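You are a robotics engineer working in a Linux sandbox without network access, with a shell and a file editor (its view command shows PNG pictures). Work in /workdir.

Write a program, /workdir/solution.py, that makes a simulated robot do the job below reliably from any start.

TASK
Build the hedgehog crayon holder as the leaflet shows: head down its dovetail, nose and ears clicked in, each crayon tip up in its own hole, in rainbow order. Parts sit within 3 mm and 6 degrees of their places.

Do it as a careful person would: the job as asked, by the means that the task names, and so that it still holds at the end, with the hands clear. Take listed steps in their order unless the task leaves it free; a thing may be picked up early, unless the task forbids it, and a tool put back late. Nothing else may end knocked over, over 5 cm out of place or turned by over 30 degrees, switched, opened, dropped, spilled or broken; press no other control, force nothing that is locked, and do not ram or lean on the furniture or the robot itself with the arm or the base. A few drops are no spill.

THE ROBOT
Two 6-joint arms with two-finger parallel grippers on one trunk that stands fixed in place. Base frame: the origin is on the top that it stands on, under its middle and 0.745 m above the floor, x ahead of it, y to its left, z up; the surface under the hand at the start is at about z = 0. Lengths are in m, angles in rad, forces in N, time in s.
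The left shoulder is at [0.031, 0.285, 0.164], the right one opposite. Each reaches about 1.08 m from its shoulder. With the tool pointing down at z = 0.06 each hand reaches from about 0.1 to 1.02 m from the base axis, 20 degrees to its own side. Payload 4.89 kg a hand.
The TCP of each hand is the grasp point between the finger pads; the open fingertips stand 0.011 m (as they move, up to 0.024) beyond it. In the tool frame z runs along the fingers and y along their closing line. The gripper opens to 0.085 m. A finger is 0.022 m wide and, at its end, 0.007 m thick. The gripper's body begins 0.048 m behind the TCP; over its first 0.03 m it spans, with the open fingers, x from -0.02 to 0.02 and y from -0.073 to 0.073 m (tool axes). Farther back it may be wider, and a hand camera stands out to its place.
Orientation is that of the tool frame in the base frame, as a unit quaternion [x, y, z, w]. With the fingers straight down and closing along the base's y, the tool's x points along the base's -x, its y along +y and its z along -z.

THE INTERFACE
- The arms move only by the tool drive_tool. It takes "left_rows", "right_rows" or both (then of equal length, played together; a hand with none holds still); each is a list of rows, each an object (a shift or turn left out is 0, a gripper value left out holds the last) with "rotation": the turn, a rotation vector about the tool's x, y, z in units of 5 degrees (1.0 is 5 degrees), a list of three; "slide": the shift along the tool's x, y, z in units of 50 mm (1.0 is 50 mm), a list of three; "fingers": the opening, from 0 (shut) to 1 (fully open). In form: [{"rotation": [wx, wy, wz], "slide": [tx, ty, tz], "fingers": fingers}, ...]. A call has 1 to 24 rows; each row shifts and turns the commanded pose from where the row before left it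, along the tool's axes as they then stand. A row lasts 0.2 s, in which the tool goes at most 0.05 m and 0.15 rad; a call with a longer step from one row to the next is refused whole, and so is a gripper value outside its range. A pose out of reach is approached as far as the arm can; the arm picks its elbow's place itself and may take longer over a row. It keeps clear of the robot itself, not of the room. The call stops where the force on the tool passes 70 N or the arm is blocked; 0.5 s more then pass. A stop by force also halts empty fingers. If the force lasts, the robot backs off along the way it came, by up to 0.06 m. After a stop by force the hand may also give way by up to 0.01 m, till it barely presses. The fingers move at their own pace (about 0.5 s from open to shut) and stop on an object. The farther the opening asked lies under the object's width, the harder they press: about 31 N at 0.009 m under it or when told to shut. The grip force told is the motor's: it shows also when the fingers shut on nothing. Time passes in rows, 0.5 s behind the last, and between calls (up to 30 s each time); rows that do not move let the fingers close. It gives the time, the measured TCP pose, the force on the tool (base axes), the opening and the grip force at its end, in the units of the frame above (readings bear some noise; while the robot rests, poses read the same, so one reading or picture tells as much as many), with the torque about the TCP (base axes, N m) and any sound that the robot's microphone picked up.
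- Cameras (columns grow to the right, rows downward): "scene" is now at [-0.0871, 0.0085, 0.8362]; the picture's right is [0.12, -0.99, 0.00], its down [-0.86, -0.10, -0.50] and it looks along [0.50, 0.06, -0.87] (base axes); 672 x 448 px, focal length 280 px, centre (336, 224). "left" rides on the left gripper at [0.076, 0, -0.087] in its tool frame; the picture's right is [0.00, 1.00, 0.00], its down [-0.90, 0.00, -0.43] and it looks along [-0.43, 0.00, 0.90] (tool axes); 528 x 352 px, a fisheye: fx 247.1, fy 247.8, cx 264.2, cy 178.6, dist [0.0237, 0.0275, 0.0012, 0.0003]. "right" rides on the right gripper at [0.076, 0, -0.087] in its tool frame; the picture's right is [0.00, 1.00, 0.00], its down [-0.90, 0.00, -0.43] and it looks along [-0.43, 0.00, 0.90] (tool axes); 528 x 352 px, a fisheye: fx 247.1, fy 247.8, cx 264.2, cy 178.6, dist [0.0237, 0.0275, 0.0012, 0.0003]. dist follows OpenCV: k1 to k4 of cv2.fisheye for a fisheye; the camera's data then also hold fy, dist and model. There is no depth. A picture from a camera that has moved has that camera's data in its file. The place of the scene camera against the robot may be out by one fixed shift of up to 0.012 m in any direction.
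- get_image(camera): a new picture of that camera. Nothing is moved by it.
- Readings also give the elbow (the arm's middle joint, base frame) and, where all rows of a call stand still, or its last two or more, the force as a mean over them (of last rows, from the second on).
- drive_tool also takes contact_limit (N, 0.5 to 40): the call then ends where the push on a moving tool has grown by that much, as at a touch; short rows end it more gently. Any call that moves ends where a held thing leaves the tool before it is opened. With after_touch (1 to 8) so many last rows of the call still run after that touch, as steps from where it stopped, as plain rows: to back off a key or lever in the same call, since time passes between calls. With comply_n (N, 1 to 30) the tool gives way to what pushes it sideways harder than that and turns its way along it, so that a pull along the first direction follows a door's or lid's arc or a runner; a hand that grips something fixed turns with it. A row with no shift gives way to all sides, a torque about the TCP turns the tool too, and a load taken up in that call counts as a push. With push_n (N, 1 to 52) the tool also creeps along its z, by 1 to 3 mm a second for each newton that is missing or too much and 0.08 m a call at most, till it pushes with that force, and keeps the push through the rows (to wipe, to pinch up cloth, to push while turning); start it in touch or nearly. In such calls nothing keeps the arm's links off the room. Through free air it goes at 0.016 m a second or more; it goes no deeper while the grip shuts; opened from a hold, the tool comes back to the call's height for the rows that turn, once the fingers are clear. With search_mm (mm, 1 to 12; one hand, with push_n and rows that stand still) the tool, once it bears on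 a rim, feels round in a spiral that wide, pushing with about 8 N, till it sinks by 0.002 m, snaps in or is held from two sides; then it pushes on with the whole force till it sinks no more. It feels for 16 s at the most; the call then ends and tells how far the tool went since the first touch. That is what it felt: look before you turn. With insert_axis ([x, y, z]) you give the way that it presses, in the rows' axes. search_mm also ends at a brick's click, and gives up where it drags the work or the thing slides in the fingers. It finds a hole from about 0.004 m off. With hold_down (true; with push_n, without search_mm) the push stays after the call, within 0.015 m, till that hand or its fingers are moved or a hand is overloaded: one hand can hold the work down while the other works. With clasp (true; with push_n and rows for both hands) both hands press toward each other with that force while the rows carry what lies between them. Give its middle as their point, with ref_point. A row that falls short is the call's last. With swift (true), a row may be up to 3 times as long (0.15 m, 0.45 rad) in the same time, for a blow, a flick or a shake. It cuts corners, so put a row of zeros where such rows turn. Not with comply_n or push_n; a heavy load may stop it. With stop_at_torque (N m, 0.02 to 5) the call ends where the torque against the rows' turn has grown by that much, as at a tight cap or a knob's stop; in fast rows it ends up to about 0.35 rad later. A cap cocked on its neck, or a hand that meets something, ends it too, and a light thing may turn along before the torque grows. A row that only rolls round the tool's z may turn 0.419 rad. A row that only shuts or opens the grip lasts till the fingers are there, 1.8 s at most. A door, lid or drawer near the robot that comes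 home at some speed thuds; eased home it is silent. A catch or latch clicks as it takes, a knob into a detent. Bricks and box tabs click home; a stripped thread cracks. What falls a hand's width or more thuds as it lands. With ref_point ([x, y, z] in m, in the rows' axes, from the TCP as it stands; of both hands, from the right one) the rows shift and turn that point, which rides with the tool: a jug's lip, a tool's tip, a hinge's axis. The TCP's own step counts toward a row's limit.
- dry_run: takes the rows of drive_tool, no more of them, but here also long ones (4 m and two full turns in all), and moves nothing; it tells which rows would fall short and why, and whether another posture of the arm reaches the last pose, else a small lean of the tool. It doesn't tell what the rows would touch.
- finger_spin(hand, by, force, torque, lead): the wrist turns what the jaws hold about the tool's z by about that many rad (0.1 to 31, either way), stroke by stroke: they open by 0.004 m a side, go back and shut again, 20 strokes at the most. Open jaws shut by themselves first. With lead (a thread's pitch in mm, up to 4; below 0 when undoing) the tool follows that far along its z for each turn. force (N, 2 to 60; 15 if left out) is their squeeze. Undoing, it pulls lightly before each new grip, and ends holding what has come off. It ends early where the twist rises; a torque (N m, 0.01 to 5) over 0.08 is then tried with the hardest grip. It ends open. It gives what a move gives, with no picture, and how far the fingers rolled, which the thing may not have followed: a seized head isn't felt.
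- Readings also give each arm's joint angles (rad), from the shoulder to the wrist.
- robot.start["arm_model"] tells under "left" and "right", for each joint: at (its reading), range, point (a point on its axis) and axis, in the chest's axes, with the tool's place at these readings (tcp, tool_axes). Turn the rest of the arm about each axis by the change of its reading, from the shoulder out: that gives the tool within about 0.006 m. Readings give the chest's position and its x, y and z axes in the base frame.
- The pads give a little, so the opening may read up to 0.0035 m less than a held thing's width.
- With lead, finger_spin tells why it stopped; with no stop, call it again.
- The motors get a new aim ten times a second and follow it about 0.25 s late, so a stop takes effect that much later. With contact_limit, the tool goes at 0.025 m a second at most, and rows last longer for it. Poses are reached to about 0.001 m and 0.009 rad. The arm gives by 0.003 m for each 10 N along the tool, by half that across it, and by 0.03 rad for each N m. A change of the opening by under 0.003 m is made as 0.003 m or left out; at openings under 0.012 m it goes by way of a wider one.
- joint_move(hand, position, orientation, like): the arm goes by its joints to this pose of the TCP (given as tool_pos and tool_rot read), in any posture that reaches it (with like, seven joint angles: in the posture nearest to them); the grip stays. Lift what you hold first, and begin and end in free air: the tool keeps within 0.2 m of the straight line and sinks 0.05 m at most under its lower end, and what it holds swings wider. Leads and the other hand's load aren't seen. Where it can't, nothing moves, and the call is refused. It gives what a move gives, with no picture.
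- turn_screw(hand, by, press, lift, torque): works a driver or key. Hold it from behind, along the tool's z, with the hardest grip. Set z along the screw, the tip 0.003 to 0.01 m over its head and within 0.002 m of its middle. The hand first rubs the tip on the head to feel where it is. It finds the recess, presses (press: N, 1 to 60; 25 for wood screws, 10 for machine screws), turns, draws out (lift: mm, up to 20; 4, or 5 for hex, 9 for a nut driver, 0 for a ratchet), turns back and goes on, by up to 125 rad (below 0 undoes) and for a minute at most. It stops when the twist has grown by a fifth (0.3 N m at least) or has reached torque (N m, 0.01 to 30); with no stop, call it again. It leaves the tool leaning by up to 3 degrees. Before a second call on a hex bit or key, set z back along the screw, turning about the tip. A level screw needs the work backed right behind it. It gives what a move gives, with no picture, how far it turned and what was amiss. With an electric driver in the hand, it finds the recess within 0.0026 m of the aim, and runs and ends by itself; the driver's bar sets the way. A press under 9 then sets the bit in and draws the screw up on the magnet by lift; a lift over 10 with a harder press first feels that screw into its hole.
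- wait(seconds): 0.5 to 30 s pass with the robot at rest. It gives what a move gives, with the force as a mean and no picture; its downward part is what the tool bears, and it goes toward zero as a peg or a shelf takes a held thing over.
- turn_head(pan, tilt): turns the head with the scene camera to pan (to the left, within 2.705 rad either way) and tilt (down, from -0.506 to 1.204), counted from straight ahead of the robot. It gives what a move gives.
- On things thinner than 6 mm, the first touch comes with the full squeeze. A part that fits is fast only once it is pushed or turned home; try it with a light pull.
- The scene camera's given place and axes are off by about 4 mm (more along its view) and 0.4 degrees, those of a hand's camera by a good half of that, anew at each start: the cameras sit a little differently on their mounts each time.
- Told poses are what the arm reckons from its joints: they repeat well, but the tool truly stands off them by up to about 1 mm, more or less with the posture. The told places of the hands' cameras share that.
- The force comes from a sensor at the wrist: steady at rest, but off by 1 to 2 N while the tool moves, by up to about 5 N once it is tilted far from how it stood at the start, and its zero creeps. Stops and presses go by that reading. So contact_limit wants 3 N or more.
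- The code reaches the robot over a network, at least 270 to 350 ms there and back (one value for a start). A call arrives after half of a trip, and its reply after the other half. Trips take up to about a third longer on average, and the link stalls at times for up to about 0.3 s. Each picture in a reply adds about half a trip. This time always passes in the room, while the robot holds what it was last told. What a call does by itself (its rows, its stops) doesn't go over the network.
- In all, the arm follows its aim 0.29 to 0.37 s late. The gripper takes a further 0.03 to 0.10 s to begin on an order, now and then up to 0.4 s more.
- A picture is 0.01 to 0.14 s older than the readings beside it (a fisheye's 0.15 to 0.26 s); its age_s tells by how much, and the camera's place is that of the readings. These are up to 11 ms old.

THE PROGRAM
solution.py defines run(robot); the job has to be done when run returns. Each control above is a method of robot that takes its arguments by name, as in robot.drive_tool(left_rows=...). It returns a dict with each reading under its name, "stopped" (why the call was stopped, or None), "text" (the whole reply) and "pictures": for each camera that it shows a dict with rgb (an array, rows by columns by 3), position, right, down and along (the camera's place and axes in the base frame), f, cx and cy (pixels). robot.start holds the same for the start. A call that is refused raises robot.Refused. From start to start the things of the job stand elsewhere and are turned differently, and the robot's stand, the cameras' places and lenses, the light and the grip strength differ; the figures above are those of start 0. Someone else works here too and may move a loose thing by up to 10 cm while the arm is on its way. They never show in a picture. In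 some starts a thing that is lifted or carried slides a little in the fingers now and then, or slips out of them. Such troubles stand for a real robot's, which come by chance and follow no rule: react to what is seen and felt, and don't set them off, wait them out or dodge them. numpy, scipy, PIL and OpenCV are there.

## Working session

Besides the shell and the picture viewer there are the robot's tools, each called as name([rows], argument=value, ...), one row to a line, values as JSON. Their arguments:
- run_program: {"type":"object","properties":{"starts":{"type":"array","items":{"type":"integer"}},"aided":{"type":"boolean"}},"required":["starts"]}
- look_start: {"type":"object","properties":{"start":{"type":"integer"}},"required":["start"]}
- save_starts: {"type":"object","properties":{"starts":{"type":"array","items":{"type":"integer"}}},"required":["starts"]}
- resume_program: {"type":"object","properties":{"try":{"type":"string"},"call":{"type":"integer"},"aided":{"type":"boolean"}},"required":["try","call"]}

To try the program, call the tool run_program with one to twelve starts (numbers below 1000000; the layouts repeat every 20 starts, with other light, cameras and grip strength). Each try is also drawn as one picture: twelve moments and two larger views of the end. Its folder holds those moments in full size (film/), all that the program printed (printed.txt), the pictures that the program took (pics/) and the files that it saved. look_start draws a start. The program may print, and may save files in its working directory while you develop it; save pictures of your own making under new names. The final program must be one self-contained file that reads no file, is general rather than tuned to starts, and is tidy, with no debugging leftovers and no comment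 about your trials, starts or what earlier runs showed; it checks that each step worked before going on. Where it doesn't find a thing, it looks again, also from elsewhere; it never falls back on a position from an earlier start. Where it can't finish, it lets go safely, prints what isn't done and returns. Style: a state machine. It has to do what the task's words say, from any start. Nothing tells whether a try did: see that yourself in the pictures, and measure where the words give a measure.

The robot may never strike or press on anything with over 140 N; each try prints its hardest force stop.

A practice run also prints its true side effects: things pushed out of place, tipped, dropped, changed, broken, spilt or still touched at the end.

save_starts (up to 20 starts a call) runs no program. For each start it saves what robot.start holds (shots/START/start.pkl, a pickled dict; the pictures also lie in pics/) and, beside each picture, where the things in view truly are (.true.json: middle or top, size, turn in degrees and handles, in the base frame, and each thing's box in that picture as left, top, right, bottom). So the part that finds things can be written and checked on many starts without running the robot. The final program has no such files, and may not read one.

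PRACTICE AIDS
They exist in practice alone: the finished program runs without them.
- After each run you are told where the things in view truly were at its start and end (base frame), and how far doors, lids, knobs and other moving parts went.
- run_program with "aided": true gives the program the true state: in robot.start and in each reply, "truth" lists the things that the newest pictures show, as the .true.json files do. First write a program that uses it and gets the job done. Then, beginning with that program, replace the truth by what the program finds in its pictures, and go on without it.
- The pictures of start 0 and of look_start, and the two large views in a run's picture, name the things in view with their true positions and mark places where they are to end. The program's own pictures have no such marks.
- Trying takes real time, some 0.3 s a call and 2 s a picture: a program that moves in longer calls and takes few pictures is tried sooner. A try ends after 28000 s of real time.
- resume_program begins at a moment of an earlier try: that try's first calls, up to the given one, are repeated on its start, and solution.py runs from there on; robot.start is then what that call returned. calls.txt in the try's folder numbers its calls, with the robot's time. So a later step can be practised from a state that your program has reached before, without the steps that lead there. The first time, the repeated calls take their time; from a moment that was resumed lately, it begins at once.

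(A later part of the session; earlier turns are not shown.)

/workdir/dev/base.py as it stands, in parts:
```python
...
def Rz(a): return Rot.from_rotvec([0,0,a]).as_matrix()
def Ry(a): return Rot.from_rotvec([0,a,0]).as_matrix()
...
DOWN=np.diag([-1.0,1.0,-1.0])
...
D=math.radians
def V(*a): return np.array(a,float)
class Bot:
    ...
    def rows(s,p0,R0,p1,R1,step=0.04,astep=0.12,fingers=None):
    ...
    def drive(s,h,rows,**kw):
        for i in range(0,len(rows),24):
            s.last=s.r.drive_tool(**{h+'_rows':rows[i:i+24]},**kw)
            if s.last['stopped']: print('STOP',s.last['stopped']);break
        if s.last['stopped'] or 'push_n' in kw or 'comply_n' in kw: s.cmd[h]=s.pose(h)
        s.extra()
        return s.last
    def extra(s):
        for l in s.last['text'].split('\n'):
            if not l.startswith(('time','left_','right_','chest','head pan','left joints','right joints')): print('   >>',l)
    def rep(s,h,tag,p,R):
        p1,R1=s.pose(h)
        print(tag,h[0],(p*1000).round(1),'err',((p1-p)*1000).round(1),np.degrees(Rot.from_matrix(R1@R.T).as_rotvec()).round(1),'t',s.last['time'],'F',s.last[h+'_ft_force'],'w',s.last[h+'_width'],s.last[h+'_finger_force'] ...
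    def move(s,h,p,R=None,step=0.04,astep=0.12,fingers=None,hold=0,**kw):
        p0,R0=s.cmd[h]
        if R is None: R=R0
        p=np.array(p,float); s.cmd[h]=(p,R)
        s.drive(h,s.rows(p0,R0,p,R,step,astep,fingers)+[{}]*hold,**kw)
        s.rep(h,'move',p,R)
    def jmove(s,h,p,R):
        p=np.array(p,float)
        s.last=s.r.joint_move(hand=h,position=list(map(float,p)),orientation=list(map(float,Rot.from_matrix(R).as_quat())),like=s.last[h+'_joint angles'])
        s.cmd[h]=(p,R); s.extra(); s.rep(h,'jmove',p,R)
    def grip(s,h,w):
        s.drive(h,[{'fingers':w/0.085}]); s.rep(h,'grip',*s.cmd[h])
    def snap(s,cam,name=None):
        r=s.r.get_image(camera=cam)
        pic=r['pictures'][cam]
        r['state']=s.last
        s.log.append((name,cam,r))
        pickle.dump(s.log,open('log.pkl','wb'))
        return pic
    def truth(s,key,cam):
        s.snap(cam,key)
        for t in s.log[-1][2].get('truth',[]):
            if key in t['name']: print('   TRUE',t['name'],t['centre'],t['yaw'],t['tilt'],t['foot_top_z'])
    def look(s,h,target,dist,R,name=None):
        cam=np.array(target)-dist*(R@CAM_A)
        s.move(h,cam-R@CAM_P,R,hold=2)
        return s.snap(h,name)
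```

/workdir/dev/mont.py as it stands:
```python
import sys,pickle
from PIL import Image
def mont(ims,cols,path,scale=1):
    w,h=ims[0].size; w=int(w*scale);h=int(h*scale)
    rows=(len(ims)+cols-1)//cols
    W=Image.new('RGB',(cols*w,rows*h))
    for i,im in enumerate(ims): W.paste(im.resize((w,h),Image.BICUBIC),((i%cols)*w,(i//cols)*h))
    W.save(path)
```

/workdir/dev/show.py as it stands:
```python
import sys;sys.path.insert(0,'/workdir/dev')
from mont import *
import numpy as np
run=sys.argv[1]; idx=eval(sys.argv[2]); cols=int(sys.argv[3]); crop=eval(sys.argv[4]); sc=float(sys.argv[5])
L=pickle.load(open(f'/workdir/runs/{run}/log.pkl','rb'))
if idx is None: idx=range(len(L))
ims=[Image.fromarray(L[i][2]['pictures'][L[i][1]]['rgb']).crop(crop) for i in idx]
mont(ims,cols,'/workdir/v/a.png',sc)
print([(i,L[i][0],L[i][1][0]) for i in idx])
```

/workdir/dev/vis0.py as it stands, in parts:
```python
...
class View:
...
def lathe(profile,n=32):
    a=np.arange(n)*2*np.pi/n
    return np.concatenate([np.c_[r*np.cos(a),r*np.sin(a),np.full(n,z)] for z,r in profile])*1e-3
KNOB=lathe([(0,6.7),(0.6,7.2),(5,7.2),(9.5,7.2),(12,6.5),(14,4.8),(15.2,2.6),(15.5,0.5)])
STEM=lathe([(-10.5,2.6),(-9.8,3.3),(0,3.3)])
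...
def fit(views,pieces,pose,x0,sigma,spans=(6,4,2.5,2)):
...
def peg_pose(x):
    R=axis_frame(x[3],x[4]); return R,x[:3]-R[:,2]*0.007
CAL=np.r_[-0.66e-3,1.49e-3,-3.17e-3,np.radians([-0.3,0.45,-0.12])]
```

View /workdir/v/a.png

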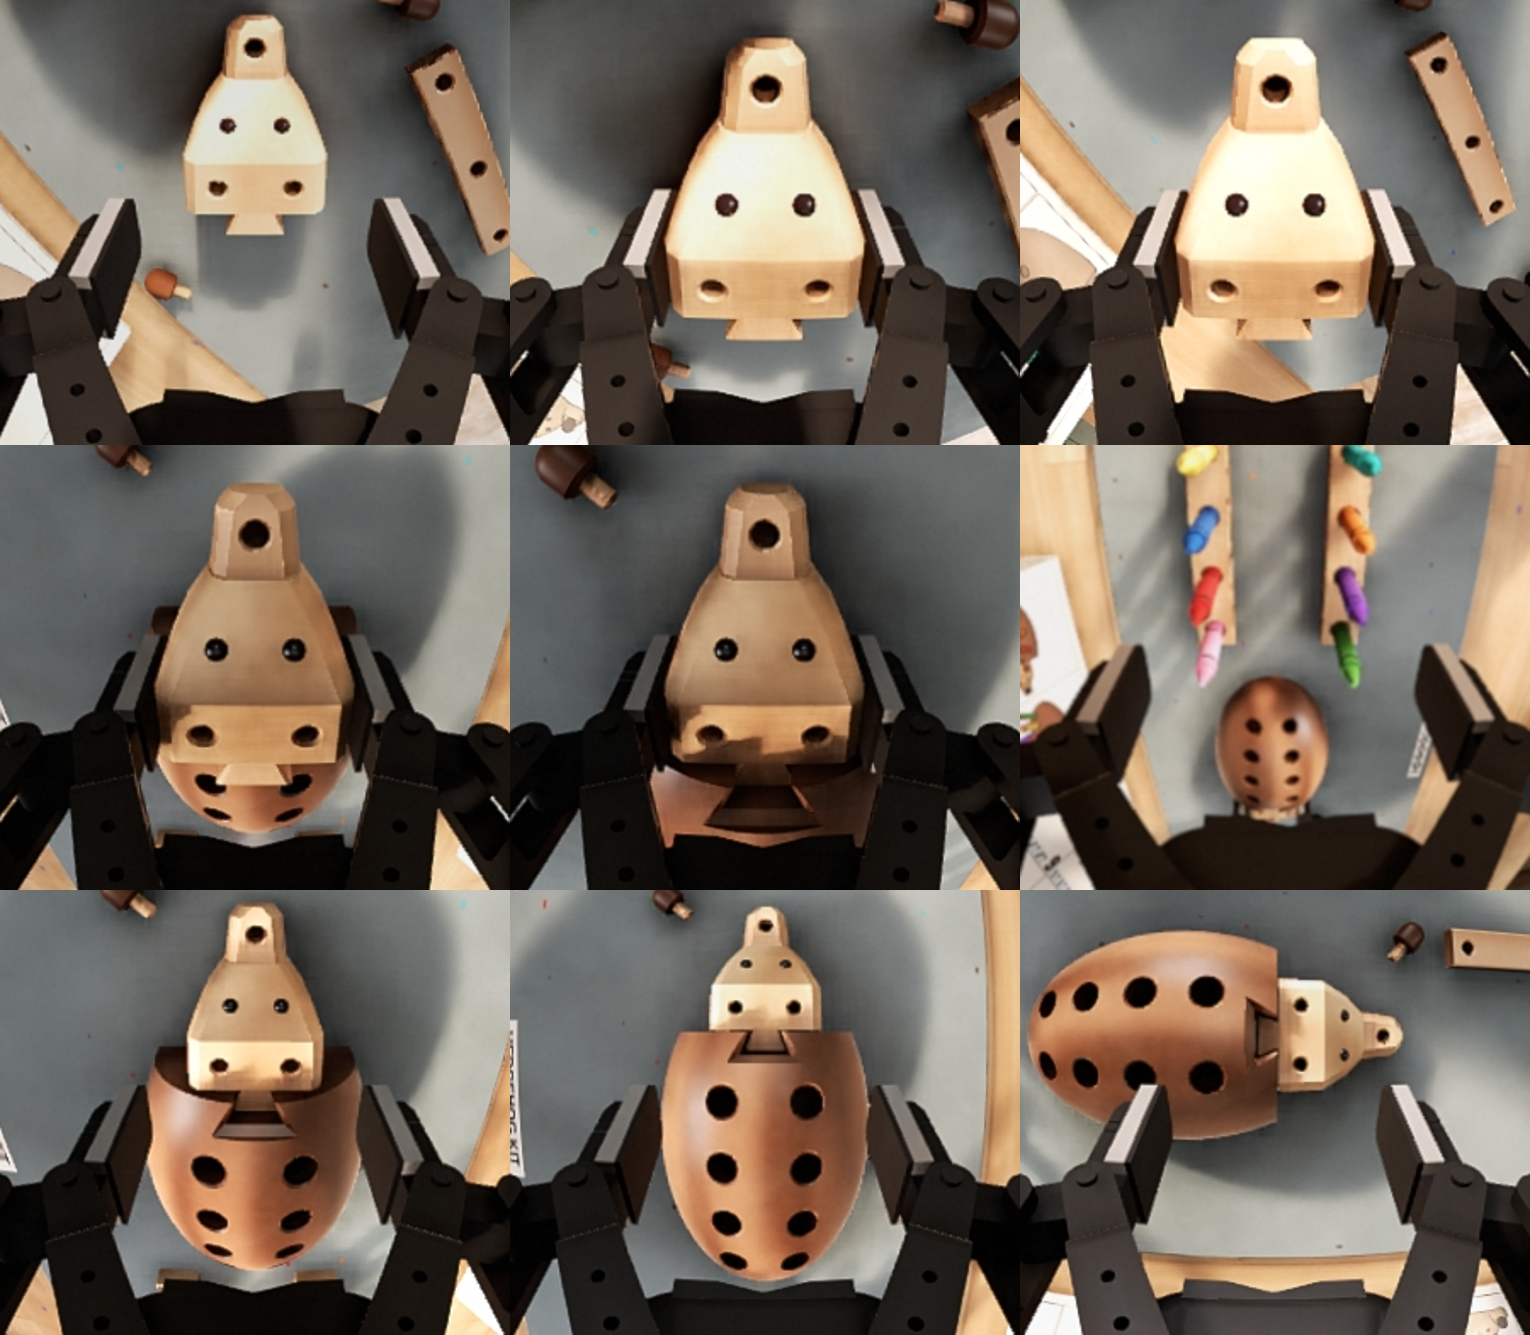

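```bash
cd /workdir && python3 - <<'E'
import re
s=open('dev/base.py').read()
s=s.replace("""        s.drive(h,s.rows(p0,R0,p,R,step,astep,fingers)+[{}]*hold,**kw)
""","""        s.drive(h,s.rows(p0,R0,p,R,step,astep,fingers)+[{}]*hold,**kw)
        if s.last['stopped'] and 'as was asked' in s.last['stopped']:
            u=(p-p0)/np.linalg.norm(p-p0); s.cmd[h]=(p0+u*(u@(s.pose(h)[0]-p0)),R)
""").replace("print('STOP',s.last['stopped']);break","break").replace("print('   >>',l)","print('   >>',l.replace('the force on the tool changed by as much as was asked; the commanded pose now lies on the row\\'s line, as far along as the tool got','touch'))")
open('dev/base.py','w').write(s)
E
cat > dev/e5.py <<'E'
def see_peg(b,h,x0,R,p):
    b.jmove(h,p,R); b.last=b.r.wait(seconds=0.5)
    v=View(b.snap(h,'peg'),CAL)
    x,r=fit([v],[KNOB,STEM],peg_pose,x0,V(.005,.005,1e-5,.3,1e-3),spans=(8,6,4,2.5,2))
    print('peg',(x[:3]*1000).round(2),np.degrees(x[3:]).round(1),r.round(2)); return x
def inhand(b,h,Rt,pt):
    v=View(b.snap(h,'held'),CAL); p,R=b.pose(h)
    def pose(x): return R@Ry(x[3])@Rt,p+R@(pt+x[:3])
    S=lathe([(-10.5,2.6),(-9.8,3.3),(-3,3.3)])
    x,r=fit([v],[S],pose,np.zeros(4),V(.002,.001,.002,.01),spans=(4,2.5,2))
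    print('inhand',(x[:3]*1000).round(2),r.round(2))
def run(robot):
    b=Bot(robot); h='left'
    b.jmove('right',[0.36,-0.1,0.2],Rz(D(90))@Ry(D(-15))@DOWN)
    b.jmove(h,[0.25,0.1,0.15],DOWN); b.grip(h,0)
    b.move(h,[0.25,0.1,0.04]); b.move(h,[0.25,0.1,0.028],contact_limit=4)
    b.last=robot.wait(seconds=.5); b.rep(h,'touch',*b.cmd[h])
    b.move(h,[0.25,0.1,0.15],fingers=0.35)
    R=Rz(D(-87))@DOWN
    x=see_peg(b,h,V(.305,.335,.016,D(-87),0),R,V(.305,.335,.075))
    R=Rz(x[3])@DOWN; g=V(x[0],x[1],.0358)
    b.move(h,g+[0,0,.02],R); b.move(h,g,contact_limit=4); b.grip(h,0); b.snap(h,'g')
    b.move(h,g+[0,0,.05],step=.02); b.snap(h,'g')
    s=V(.40,.25,.0358); b.jmove(h,s+[0,0,.05],DOWN); b.move(h,s+[0,0,.01]); b.move(h,s-[0,0,.002],contact_limit=3)
    b.grip(h,.028); b.move(h,s+[0,0,.05]); b.truth('nose',h)
    th=D(55); R=Ry(th)@DOWN
    x=see_peg(b,h,V(.40,.25,.016,0,0),R,V(.40,.25,.06))
    R=Rz(x[3])@Ry(th)@DOWN; Rp,pp=peg_pose(x)
    corner=pp+Rp[:,2]*0.006; corner[2]=0.0105
    g=corner-R@V(-.011,0,.0245)
    b.move(h,g+[0,0,.02],R); b.move(h,g,contact_limit=4); b.grip(h,0)
    p,R=b.pose(h); Rt=R.T@Rp; pt=R.T@(pp-p); print('in tool',(pt*1000).round(1),Rt[:,2].round(3))
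    inhand(b,h,Rt,pt)
    b.move(h,g+[0,0,.08],step=.02,hold=2); inhand(b,h,Rt,pt)
    R=Rz(D(-90))@Ry(th-D(90))@DOWN
    print('axis',R@Rt[:,2])
    t=V(.3651,.0533+.0454,.025)-R@pt
    b.jmove(h,t+[0,0,.08],R); b.move(h,t+[0,0,.04],hold=2); inhand(b,h,Rt,pt)
    b.move(h,t+[0,0,.015],hold=2); inhand(b,h,Rt,pt); b.truth('nose','right')
    for z in (.011,.009,.007,.005,.003,.001,0):
        b.move(h,t+[0,0,z],contact_limit=5)
        if b.last['stopped']: break
    inhand(b,h,Rt,pt); b.truth('nose','right')
E
cat dev/base.py dev/vis0.py dev/e5.py > solution.py
```

```text
(no output)
```

resume_program(try="006_start0", call=29, aided=true)

```text
start 0: the program ran to its end; ended at 106 s after 46 calls; force stops 0; side effects: hh nose is still touched; picture: runs/007_start0/film.png
truly, at the start (base frame, m): hedgehog head middle [0.389, 0.122, 0.029], turned 57.0 degrees; red jumbo crayon middle [0.41, -0.202, 0.053], turned -90.0 degrees; orange jumbo crayon middle [0.31, -0.248, 0.053], turned -90.0 degrees; yellow jumbo crayon middle [0.41, -0.294, 0.053], turned -90.0 degrees; green jumbo crayon middle [0.31, -0.156, 0.053], turned -90.0 degrees; teal jumbo crayon middle [0.31, -0.294, 0.053], turned -90.0 degrees; blue jumbo crayon middle [0.41, -0.248, 0.053], turned -90.0 degrees; purple jumbo crayon middle [0.31, -0.202, 0.053], turned -90.0 degrees; pink jumbo crayon middle [0.41, -0.156, 0.053], turned -90.0 degrees; hedgehog nose middle [0.305, 0.341, 0.016], turned 93.0 degrees; hedgehog ear middle [0.313, 0.114, 0.016], turned 139.0 degrees; hedgehog ear middle [0.48, 0.18, 0.016], turned -58.0 degrees; hedgehog leaflet middle [0.638, 0.0, 0.133], turned -89.0 degrees; hedgehog body middle [0.365, -0.029, 0.038], turned -90.0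 degrees
truly, at the end (base frame, m): hedgehog head middle [0.365, 0.071, 0.029], turned -90.0 degrees; red jumbo crayon middle [0.41, -0.202, 0.053], turned -90.0 degrees; orange jumbo crayon middle [0.31, -0.248, 0.053], turned -90.0 degrees; yellow jumbo crayon middle [0.41, -0.294, 0.053], turned -90.0 degrees; green jumbo crayon middle [0.31, -0.156, 0.053], turned -90.0 degrees; teal jumbo crayon middle [0.31, -0.294, 0.053], turned -90.0 degrees; blue jumbo crayon middle [0.41, -0.248, 0.053], turned -90.0 degrees; purple jumbo crayon middle [0.31, -0.202, 0.053], turned -90.0 degrees; pink jumbo crayon middle [0.41, -0.156, 0.053], turned -90.0 degrees; hedgehog nose middle [0.366, 0.099, 0.029], turned 90.0 degrees; hedgehog ear middle [0.313, 0.114, 0.016], turned 134.0 degrees; hedgehog ear middle [0.48, 0.18, 0.016], turned -54.0 degrees; hedgehog kit board middle [0.345, 0.0, 0.013], turned -90.0 degrees; hedgehog body middle [0.365, -0.028, 0.038], turned -90.0 degrees; hedgehog leaflet middle [0.638, -0.001, 0.133], turned -89.0 degrees
-0.3 -0.1] [-0.1  0.   0.1] t 71.8 F [-1.1, -0.2, 0.6] w 0.0144 30.7
   >> stopped in row 1 (left hand): touch
move l [400.  250.   33.8] err [-0.7 -0.2  1.8] [-0.1  0.   0. ] t 73.5 F [-0.6, 0.2, 1.1] w 0.0144 30.8
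grip l [400.  250.   35.6] err [0.3 0.  0. ] [-0.1  0.   0.1] t 74.8 F [-1.2, 0.0, 0.4] w 0.0284 0.0
move l [400.  250.   85.8] err [-0.3 -0.1  0.2] [-0.1 -0.1  0.1] t 76.2 F [-1.3, -0.1, -1.1] w 0.0284 0.0
   TRUE hedgehog nose [0.393, 0.25, 0.016] -63.0 90 [0.009, 0.024]
jmove l [400. 250.  60.] err [ 0.2  0.2 -0.1] [ 0.1  0.  -0.1] t 79.0 F [-2.1, 1.4, -4.2] w 0.0284 0.0
peg [398.27 249.37  16.  ] [-0.9  0. ] 0.29
move l [411.  249.2  53.6] err [-0.3 -0.1 -0.1] [-0.   0.  -0.2] t 82.1 F [-1.8, 1.7, -3.6] w 0.0284 0.0
move l [411.  249.2  33.6] err [-0.  -0.1  0.2] [ 0.1  0.  -0.2] t 83.9 F [-1.9, 2.0, -3.3] w 0.0284 0.0
grip l [411.  249.2  33.6] err [-0.  -0.1  0.2] [ 0.1  0.  -0.2] t 85.2 F [-1.8, 2.0, -2.9] w 0.0144 30.5
in tool [-3.3 -0.  26.4] [-0.573  0.004 -0.819]
inhand [-2.35 -0.68  5.24] 0.15
move l [411.  249.2 113.6] err [-0.1  0.  -0.2] [ 0.1  0.  -0.2] t 88.0 F [-1.3, 2.2, -3.9] w 0.0144 30.9
inhand [-1.77 -0.69  3.79] 0.3
axis [0.00379497 0.00050174 0.99999267]
jmove l [365.1 116.5 124.7] err [-0.  -0.3  0.1] [ 0.1 -0.2 -0. ] t 91.9 F [-2.1, -1.8, 0.8] w 0.0144 30.3
move l [365.1 116.5  84.7] err [-0.3  0.4 -0.1] [ 0.1 -0.2 -0. ] t 93.5 F [-2.0, -2.0, 2.1] w 0.0144 30.6
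inhand [-1.96  0.42  2.04] 0.23
move l [365.1 116.5  59.7] err [ 0.2  0.2 -0.1] [ 0.1 -0.2 -0. ] t 95.6 F [-2.4, -2.3, 2.5] w 0.0144 31.2
inhand [-1.32  0.2   0.71] 0.2
   TRUE hedgehog nose [0.365, 0.099, 0.042] 90.0 1 [0.029, 0.055]
move l [365.1 116.5  55.7] err [-0.1  0.3 -0. ] [ 0.1 -0.2 -0. ] t 97.9 F [-2.6, -2.4, 2.9] w 0.0144 30.9
move l [365.1 116.5  53.7] err [0.2 0.1 1. ] [-0.2 -0.3 -0.1] t 99.0 F [-2.1, -3.2, 5.7] w 0.0144 30.4
move l [365.1 116.5  51.7] err [ 0.4 -0.  -0.2] [ 0.1 -0.2 -0. ] t 100.2 F [-2.2, -2.5, 2.1] w 0.0144 30.7
move l [365.1 116.5  49.7] err [ 0.3 -0.2  0.6] [ 0.1 -0.2 -0. ] t 101.3 F [-2.1, -2.2, 2.2] w 0.0144 30.6
move l [365.1 116.5  47.7] err [ 0.2 -0.   0.5] [ 0.1 -0.2 -0. ] t 102.5 F [-1.9, -2.1, 2.2] w 0.0144 31.0
move l [365.1 116.5  45.7] err [ 0.2 -0.2  1.5] [ 0.  -0.1 -0.1] t 103.7 F [-2.9, -1.8, 6.1] w 0.0144 30.6
move l [365.1 116.5  44.7] err [ 0.3 -0.2  2.3] [-0.2 -0.2 -0.1] t 104.9 F [-3.5, -1.9, 8.8] w 0.0144 31.2
inhand [ 1.31  0.03 -0.62] 0.23
   TRUE hedgehog nose [0.366, 0.099, 0.029] 90.0 1 [0.016, 0.042]
```

```bash
cd /workdir && head -20 runs/007_start0/printed.txt | cut -c1-150; python3 dev/show.py 007_start0 "[0,1,2,4,5,6,7,8,10,9,11]" 4 "(174,110,354,300)" 2.6
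```

```text
jmove r [ 360. -100.  200.] err [-0.7 -0.1 -0.3] [-0.4  0.  -0.1] t 45.2 F [-0.3, 1.1, 0.6] w 0.0853 0.0
jmove l [250. 100. 150.] err [-0.4  0.   0.3] [-0.3 -0.3  0.3] t 47.0 F [-0.8, 0.2, 0.2] w 0.0657 0.0
grip l [250. 100. 150.] err [-0.5 -0.3 -0.1] [-0.2 -0.2  0.2] t 48.6 F [-0.8, 0.5, -0.1] w 0.0 23.4
move l [250. 100.  40.] err [0.1 0.  0. ] [-0.1 -0.1  0.2] t 50.1 F [-0.8, -0.2, 1.0] w 0.0 23.4
   >> stopped in row 1 (left hand): touch
move l [250. 100.  28.] err [-0.1  0.2  5.1] [-0.2 -0.1  0.2] t 51.7 F [-0.1, -0.6, 2.5] w 0.0 23.4
touch l [250.  100.   33.1] err [-0.2  0.2  0. ] [-0.2 -0.2  0.2] t 53.1 F [0.1, -0.6, 1.6] w 0.0 23.4
move l [250. 100. 150.] err [0.2 0.  0.1] [-0.3 -0.3  0.2] t 54.7 F [-0.5, -0.5, -0.5] w 0.03 0.1
jmove l [305. 335.  75.] err [-0.1 -0.2 -0.2] [ 0.1  0.1 -0.1] t 58.5 F [-0.8, -0.5, 0.2] w 0.03 0.1
peg [305.4  335.12  16.  ] [-85.  -0.] 0.24
move l [305.4 335.1  55.8] err [-0.2 -0.4  0.2] [0.1 0.1 0.1] t 61.6 F [-0.6, -1.0, 0.4] w 0.03 0.0
move l [305.4 335.1  35.8] err [ 0.  -0.4 -0.2] [0.1 0.1 0.1] t 63.4 F [-1.1, -0.1, 0.7] w 0.03 0.1
grip l [305.4 335.1  35.8] err [ 0.  -0.4 -0.2] [0.1 0.1 0.1] t 64.8 F [-0.7, -0.1, 0.6] w 0.0144 31.1
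move l [305.4 335.1  85.8] err [-0.4 -0.6 -0.1] [0.1 0.1 0.1] t 66.9 F [-0.8, -0.4, -0.4] w 0.0144 30.5
jmove l [400.  250.   85.8] err [ 0.1 -0.1  0.2] [-0.1  0.   0.1] t 70.6 F [-1.2, 0.2, 0.6] w 0.0144 31.0
move l [400.  250.   45.8] err [-0.5 -0.3 -0.1] [-0.1  0.   0.1] t 71.8 F [-1.1, -0.2, 0.6] w 0.0144 30.7
   >> stopped in row 1 (left hand): touch
move l [400.  250.   33.8] err [-0.7 -0.2  1.8] [-0.1  0.   0. ] t 73.5 F [-0.6, 0.2, 1.1] w 0.0144 30.8
grip l [400.  250.   35.6] err [0.3 0.  0. ] [-0.1  0.   0.1] t 74.8 F [-1.2, 0.0, 0.4] w 0.0284 0.0
move l [400.  250.   85.8] err [-0.3 -0.1  0.2] [-0.1 -0.1  0.1] t 76.2 F [-1.3, -0.1, -1.1] w 0.0284 0.0
[(0, 'peg', 'l'), (1, 'g', 'l'), (2, 'g', 'l'), (4, 'peg', 'l'), (5, 'held', 'l'), (6, 'held', 'l'), (7, 'held', 'l'), (8, 'held', 'l'), (10, 'held', 'l'), (9, 'nose', 'r'), (11, 'nose', 'r')]
```

View /workdir/v/a.png

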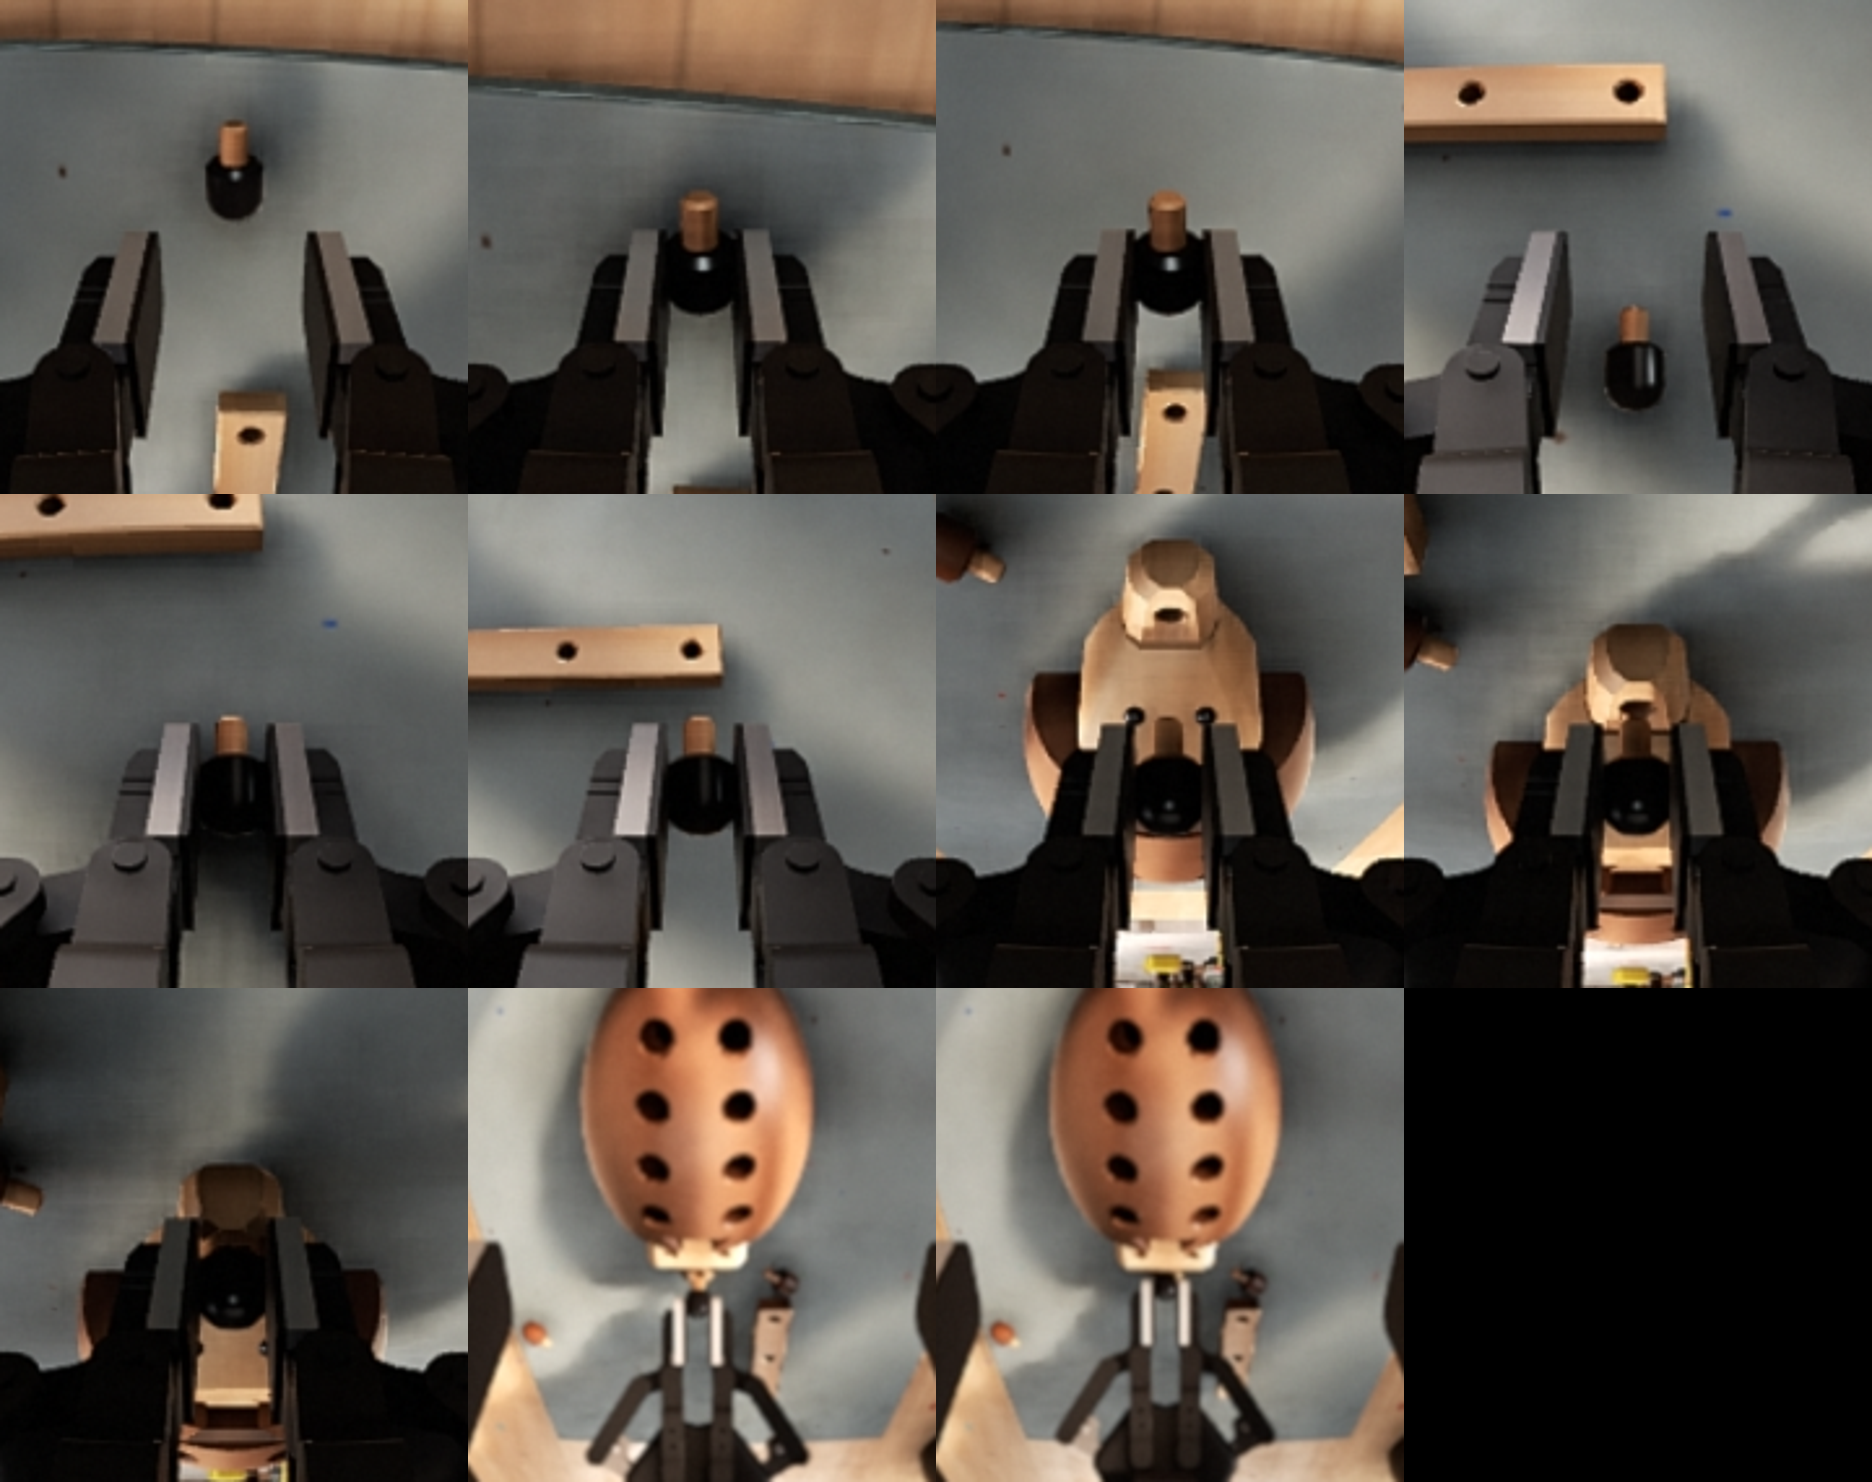

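```bash
cd /workdir && tail -2 runs/007_start0/calls.txt; python3 - <<'E'
s=open('dev/e5.py').read()
s=s[:s.index('def run')]
s+='''
def place(b,h,x0,hole,key):
    R=Rz(x0[3])@DOWN
    x=see_peg(b,h,x0,R,V(x0[0],x0[1],.085))
    R=Rz(x[3])@DOWN; g=V(x[0],x[1],.0355)
    b.move(h,g+[0,0,.02],R); b.move(h,g,contact_limit=4); b.grip(h,0)
    b.move(h,g+[0,0,.07],step=.02)
    s=V(.40,.25,.0355); b.jmove(h,s+[0,0,.07],DOWN); b.move(h,s+[0,0,.01]); b.move(h,s-[0,0,.002],contact_limit=3)
    b.grip(h,.028); b.move(h,s+[0,0,.05])
    th=D(55); R=Ry(th)@DOWN
    x=see_peg(b,h,V(.40,.25,.016,0,0),R,V(.41,.25,.06))
    R=Rz(x[3])@Ry(th)@DOWN; Rp,pp=peg_pose(x)
    corner=pp+Rp[:,2]*0.008; corner[2]=0.0105
    g=corner-R@V(-.011,0,.0243)
    b.move(h,g+[0,0,.02],R); b.move(h,g,contact_limit=4); b.grip(h,0)
    p,R=b.pose(h); Rt=R.T@Rp; pt=R.T@(pp-p); print('in tool',(pt*1000).round(1),Rt[:,2].round(3))
    b.move(h,g+[0,0,.08],step=.02,hold=2)
    R=Rz(D(-90))@Ry(th-D(90))@DOWN
    t=hole-R@pt
    b.jmove(h,t+[0,0,.06],R); b.move(h,t+[0,0,.015],hold=2); b.snap(h,'over')
    b.move(h,t+[0,0,0],contact_limit=6,step=.003)
    b.truth(key,'right')
    b.grip(h,.021); b.move(h,t+[0,0,.04],hold=2); b.truth(key,h)
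def press(b,h,hole,key):
    R=Rz(D(-90))@DOWN; t=hole+[0,0,.0155+.024]
    b.jmove(h,t+[0,0,.03],R); b.grip(h,0); b.move(h,t+[0,0,.012]); b.move(h,t-[0,0,.005],contact_limit=4)
    for z in (.003,.002,.001,0,-.001,-.002,-.003,-.004,-.005,-.006,-.008):
        b.move(h,t+[0,0,z],hold=2)
    b.move(h,t+[0,0,.04],fingers=.35,hold=2); b.truth(key,h)
def run(robot):
    b=Bot(robot); h='left'
    p,R=b.pose(h); p=V(.3651,.1165,.0447); R=Rz(D(-90))@Ry(D(-35))@DOWN; b.cmd[h]=(p,R)
    for z in (1,2,3,4,5): b.move(h,p-[0,0,z*.001],hold=2)
    b.truth('nose','right')
    b.move(h,p+[0,0,.001],hold=2)
    b.grip(h,.021); b.move(h,p+[0,0,.04],hold=2); b.truth('nose',h)
    press(b,h,V(.3651,.0987,.025),'nose')
    place(b,h,V(.311,.116,.016,D(135),0),V(.3651+.01365,.0535,.049),' ear')
    press(b,h,V(.3651+.01365,.0535,.049),' ear')
    b.move(h,[.4,.15,.15])
    place(b,h,V(.483,.176,.016,D(-55),0),V(.3651-.01365,.0535,.049),' ear')
    press(b,h,V(.3651-.01365,.0535,.049),' ear')
    b.look(h,[0.365,0.05,0.05],0.17,Rz(D(-90))@Ry(D(0))@DOWN,'done')
    b.look(h,[0.365,0.05,0.05],0.17,Rz(D(0))@Ry(D(-20))@DOWN,'done')
    b.jmove(h,[.35,.35,.25],DOWN)
'''
open('dev/e6.py','w').write(s)
E
cat dev/base.py dev/vis0.py dev/e6.py > solution.py
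```

```text
74 105.2 s get_image
75 105.8 s get_image
```

resume_program(try="007_start0", call=75, aided=true)

```text
start 0: the program ran to its end; ended at 299 s after 121 calls; force stops 0; side effects: none; picture: runs/008_start0/film.png
truly, at the start (base frame, m): hedgehog head middle [0.389, 0.122, 0.029], turned 57.0 degrees; red jumbo crayon middle [0.41, -0.202, 0.053], turned -90.0 degrees; orange jumbo crayon middle [0.31, -0.248, 0.053], turned -90.0 degrees; yellow jumbo crayon middle [0.41, -0.294, 0.053], turned -90.0 degrees; green jumbo crayon middle [0.31, -0.156, 0.053], turned -90.0 degrees; teal jumbo crayon middle [0.31, -0.294, 0.053], turned -90.0 degrees; blue jumbo crayon middle [0.41, -0.248, 0.053], turned -90.0 degrees; purple jumbo crayon middle [0.31, -0.202, 0.053], turned -90.0 degrees; pink jumbo crayon middle [0.41, -0.156, 0.053], turned -90.0 degrees; hedgehog nose middle [0.305, 0.341, 0.016], turned 93.0 degrees; hedgehog ear middle [0.313, 0.114, 0.016], turned 139.0 degrees; hedgehog ear middle [0.48, 0.18, 0.016], turned -58.0 degrees; hedgehog leaflet middle [0.638, 0.0, 0.133], turned -89.0 degrees; hedgehog body middle [0.365, -0.029, 0.038], turned -90.0 degrees
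truly, at the end (base frame, m): hedgehog head middle [0.405, 0.191, 0.029], turned -141.0 degrees; red jumbo crayon middle [0.404, -0.148, 0.053], turned -90.0 degrees; orange jumbo crayon middle [0.303, -0.193, 0.053], turned -91.0 degrees; yellow jumbo crayon middle [0.402, -0.24, 0.053], turned -92.0 degrees; green jumbo crayon middle [0.304, -0.101, 0.053], turned -92.0 degrees; teal jumbo crayon middle [0.302, -0.239, 0.053], turned -92.0 degrees; blue jumbo crayon middle [0.403, -0.194, 0.053], turned -92.0 degrees; purple jumbo crayon middle [0.303, -0.147, 0.053], turned -92.0 degrees; pink jumbo crayon middle [0.404, -0.102, 0.053], turned -90.0 degrees; hedgehog nose middle [0.426, 0.208, 0.028], turned 38.0 degrees; hedgehog ear middle [0.293, 0.19, 0.017], turned 92.0 degrees; hedgehog ear middle [0.47, 0.225, 0.017], turned -150.0 degrees; hedgehog kit board middle [0.341, 0.054, 0.013], turned -91.0 degrees; hedgehog body middle [0.326, 0.13, 0.038], turned -143.0 degrees; hedgehog leaflet middle [0.653, -0.02, 0.133], turned -92.0 degrees
r: 1
jmove l [351.4  53.5 118.5] err [-0.1 -0.6  0. ] [ 0.2  0.2 -0. ] t 265.6 F [-1.6, 0.0, -0.7] w 0.0209 0.0
   >> stops so far: 1
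grip l [351.4  53.5 118.5] err [-0.1 -0.4 -0.2] [ 0.1  0.2 -0. ] t 267.0 F [-1.6, 0.0, -0.7] w 0.0 25.2
   >> stops so far: 1
move l [351.4  53.5 100.5] err [-0.2 -0.5  0.1] [ 0.1  0.2 -0. ] t 268.2 F [-1.1, -0.3, 1.5] w 0.0 25.0
   >> stops so far: 1
move l [351.4  53.5  83.5] err [-0.1 -0.1 -0.1] [ 0.1  0.2 -0. ] t 269.8 F [-2.0, -0.6, 0.8] w 0.0 24.7
   >> stops so far: 1
move l [351.4  53.5  91.5] err [-0.1 -0.2 -0.2] [ 0.1  0.2 -0. ] t 271.4 F [-0.5, 0.0, 0.1] w 0.0 25.1
   >> stops so far: 1
move l [351.4  53.5  90.5] err [-0.  -0.3 -0.3] [ 0.1  0.2 -0. ] t 273.0 F [-0.6, -0.3, 0.6] w 0.0 24.2
   >> stops so far: 1
move l [351.4  53.5  89.5] err [-0.2 -0.3 -0.5] [ 0.1  0.2 -0. ] t 274.5 F [-0.7, -0.2, 0.3] w 0.0 25.1
   >> stops so far: 1
move l [351.4  53.5  88.5] err [-0.1 -0.3  0.6] [ 0.1  0.2 -0. ] t 276.1 F [-0.6, -0.1, 0.4] w 0.0 24.6
   >> stops so far: 1
move l [351.4  53.5  87.5] err [-0.1 -0.2  0.6] [ 0.1  0.2 -0. ] t 277.7 F [-1.2, 0.0, 0.3] w 0.0 25.3
   >> stops so far: 1
move l [351.4  53.5  86.5] err [-0.2 -0.2  0.4] [ 0.1  0.2 -0. ] t 279.3 F [-1.2, -0.2, 0.4] w 0.0 24.9
   >> stops so far: 1
move l [351.4  53.5  85.5] err [-0.2 -0.4  0.5] [ 0.1  0.2 -0. ] t 280.9 F [-0.8, -0.3, 1.0] w 0.0 25.4
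   >> stops so far: 1
move l [351.4  53.5  84.5] err [-0.2 -0.3  0.4] [ 0.1  0.2 -0. ] t 282.4 F [-0.9, -0.2, 1.2] w 0.0 24.8
   >> stops so far: 1
move l [351.4  53.5  83.5] err [-0.2 -0.1  0.4] [ 0.1  0.2 -0. ] t 284.0 F [-1.2, -0.3, 1.3] w 0.0 25.3
   >> stops so far: 1
move l [351.4  53.5  82.5] err [-0.  -0.3  0.4] [ 0.1  0.2 -0. ] t 285.6 F [-1.2, -0.7, 0.7] w 0.0 24.6
   >> stops so far: 1
move l [351.4  53.5  80.5] err [-0.5 -0.2  0.4] [ 0.1  0.2 -0. ] t 287.1 F [-0.9, -0.3, 0.7] w 0.0 24.9
   >> stops so far: 1
move l [351.4  53.5 128.5] err [ 0.2  0.2 -0.1] [-0.2 -0.  -0. ] t 288.9 F [-1.2, 0.0, -0.7] w 0.03 0.2
   TRUE hedgehog ear [0.293, 0.19, 0.017] 92.0 90 [0.007, 0.027]
   TRUE hedgehog ear [0.47, 0.225, 0.017] -150.0 90 [0.008, 0.025]
   >> stops so far: 1
move l [365.   47.2 116.4] err [0.5 0.3 0.2] [-0.1  0.1 -0. ] t 291.0 F [-1.7, 0.4, 0.2] w 0.03 0.0
   >> stops so far: 1
move l [344.9  50.  113.4] err [0.4 0.  0.2] [-0.1  0.1  0.1] t 295.7 F [-1.1, -1.5, 2.2] w 0.03 0.0
   >> stops so far: 1
jmove l [350. 350. 250.] err [ 0.2  0.7 -0.1] [ 0.  -0.2 -0.1] t 298.5 F [-0.9, 0.0, 0.6] w 0.03 0.0
```

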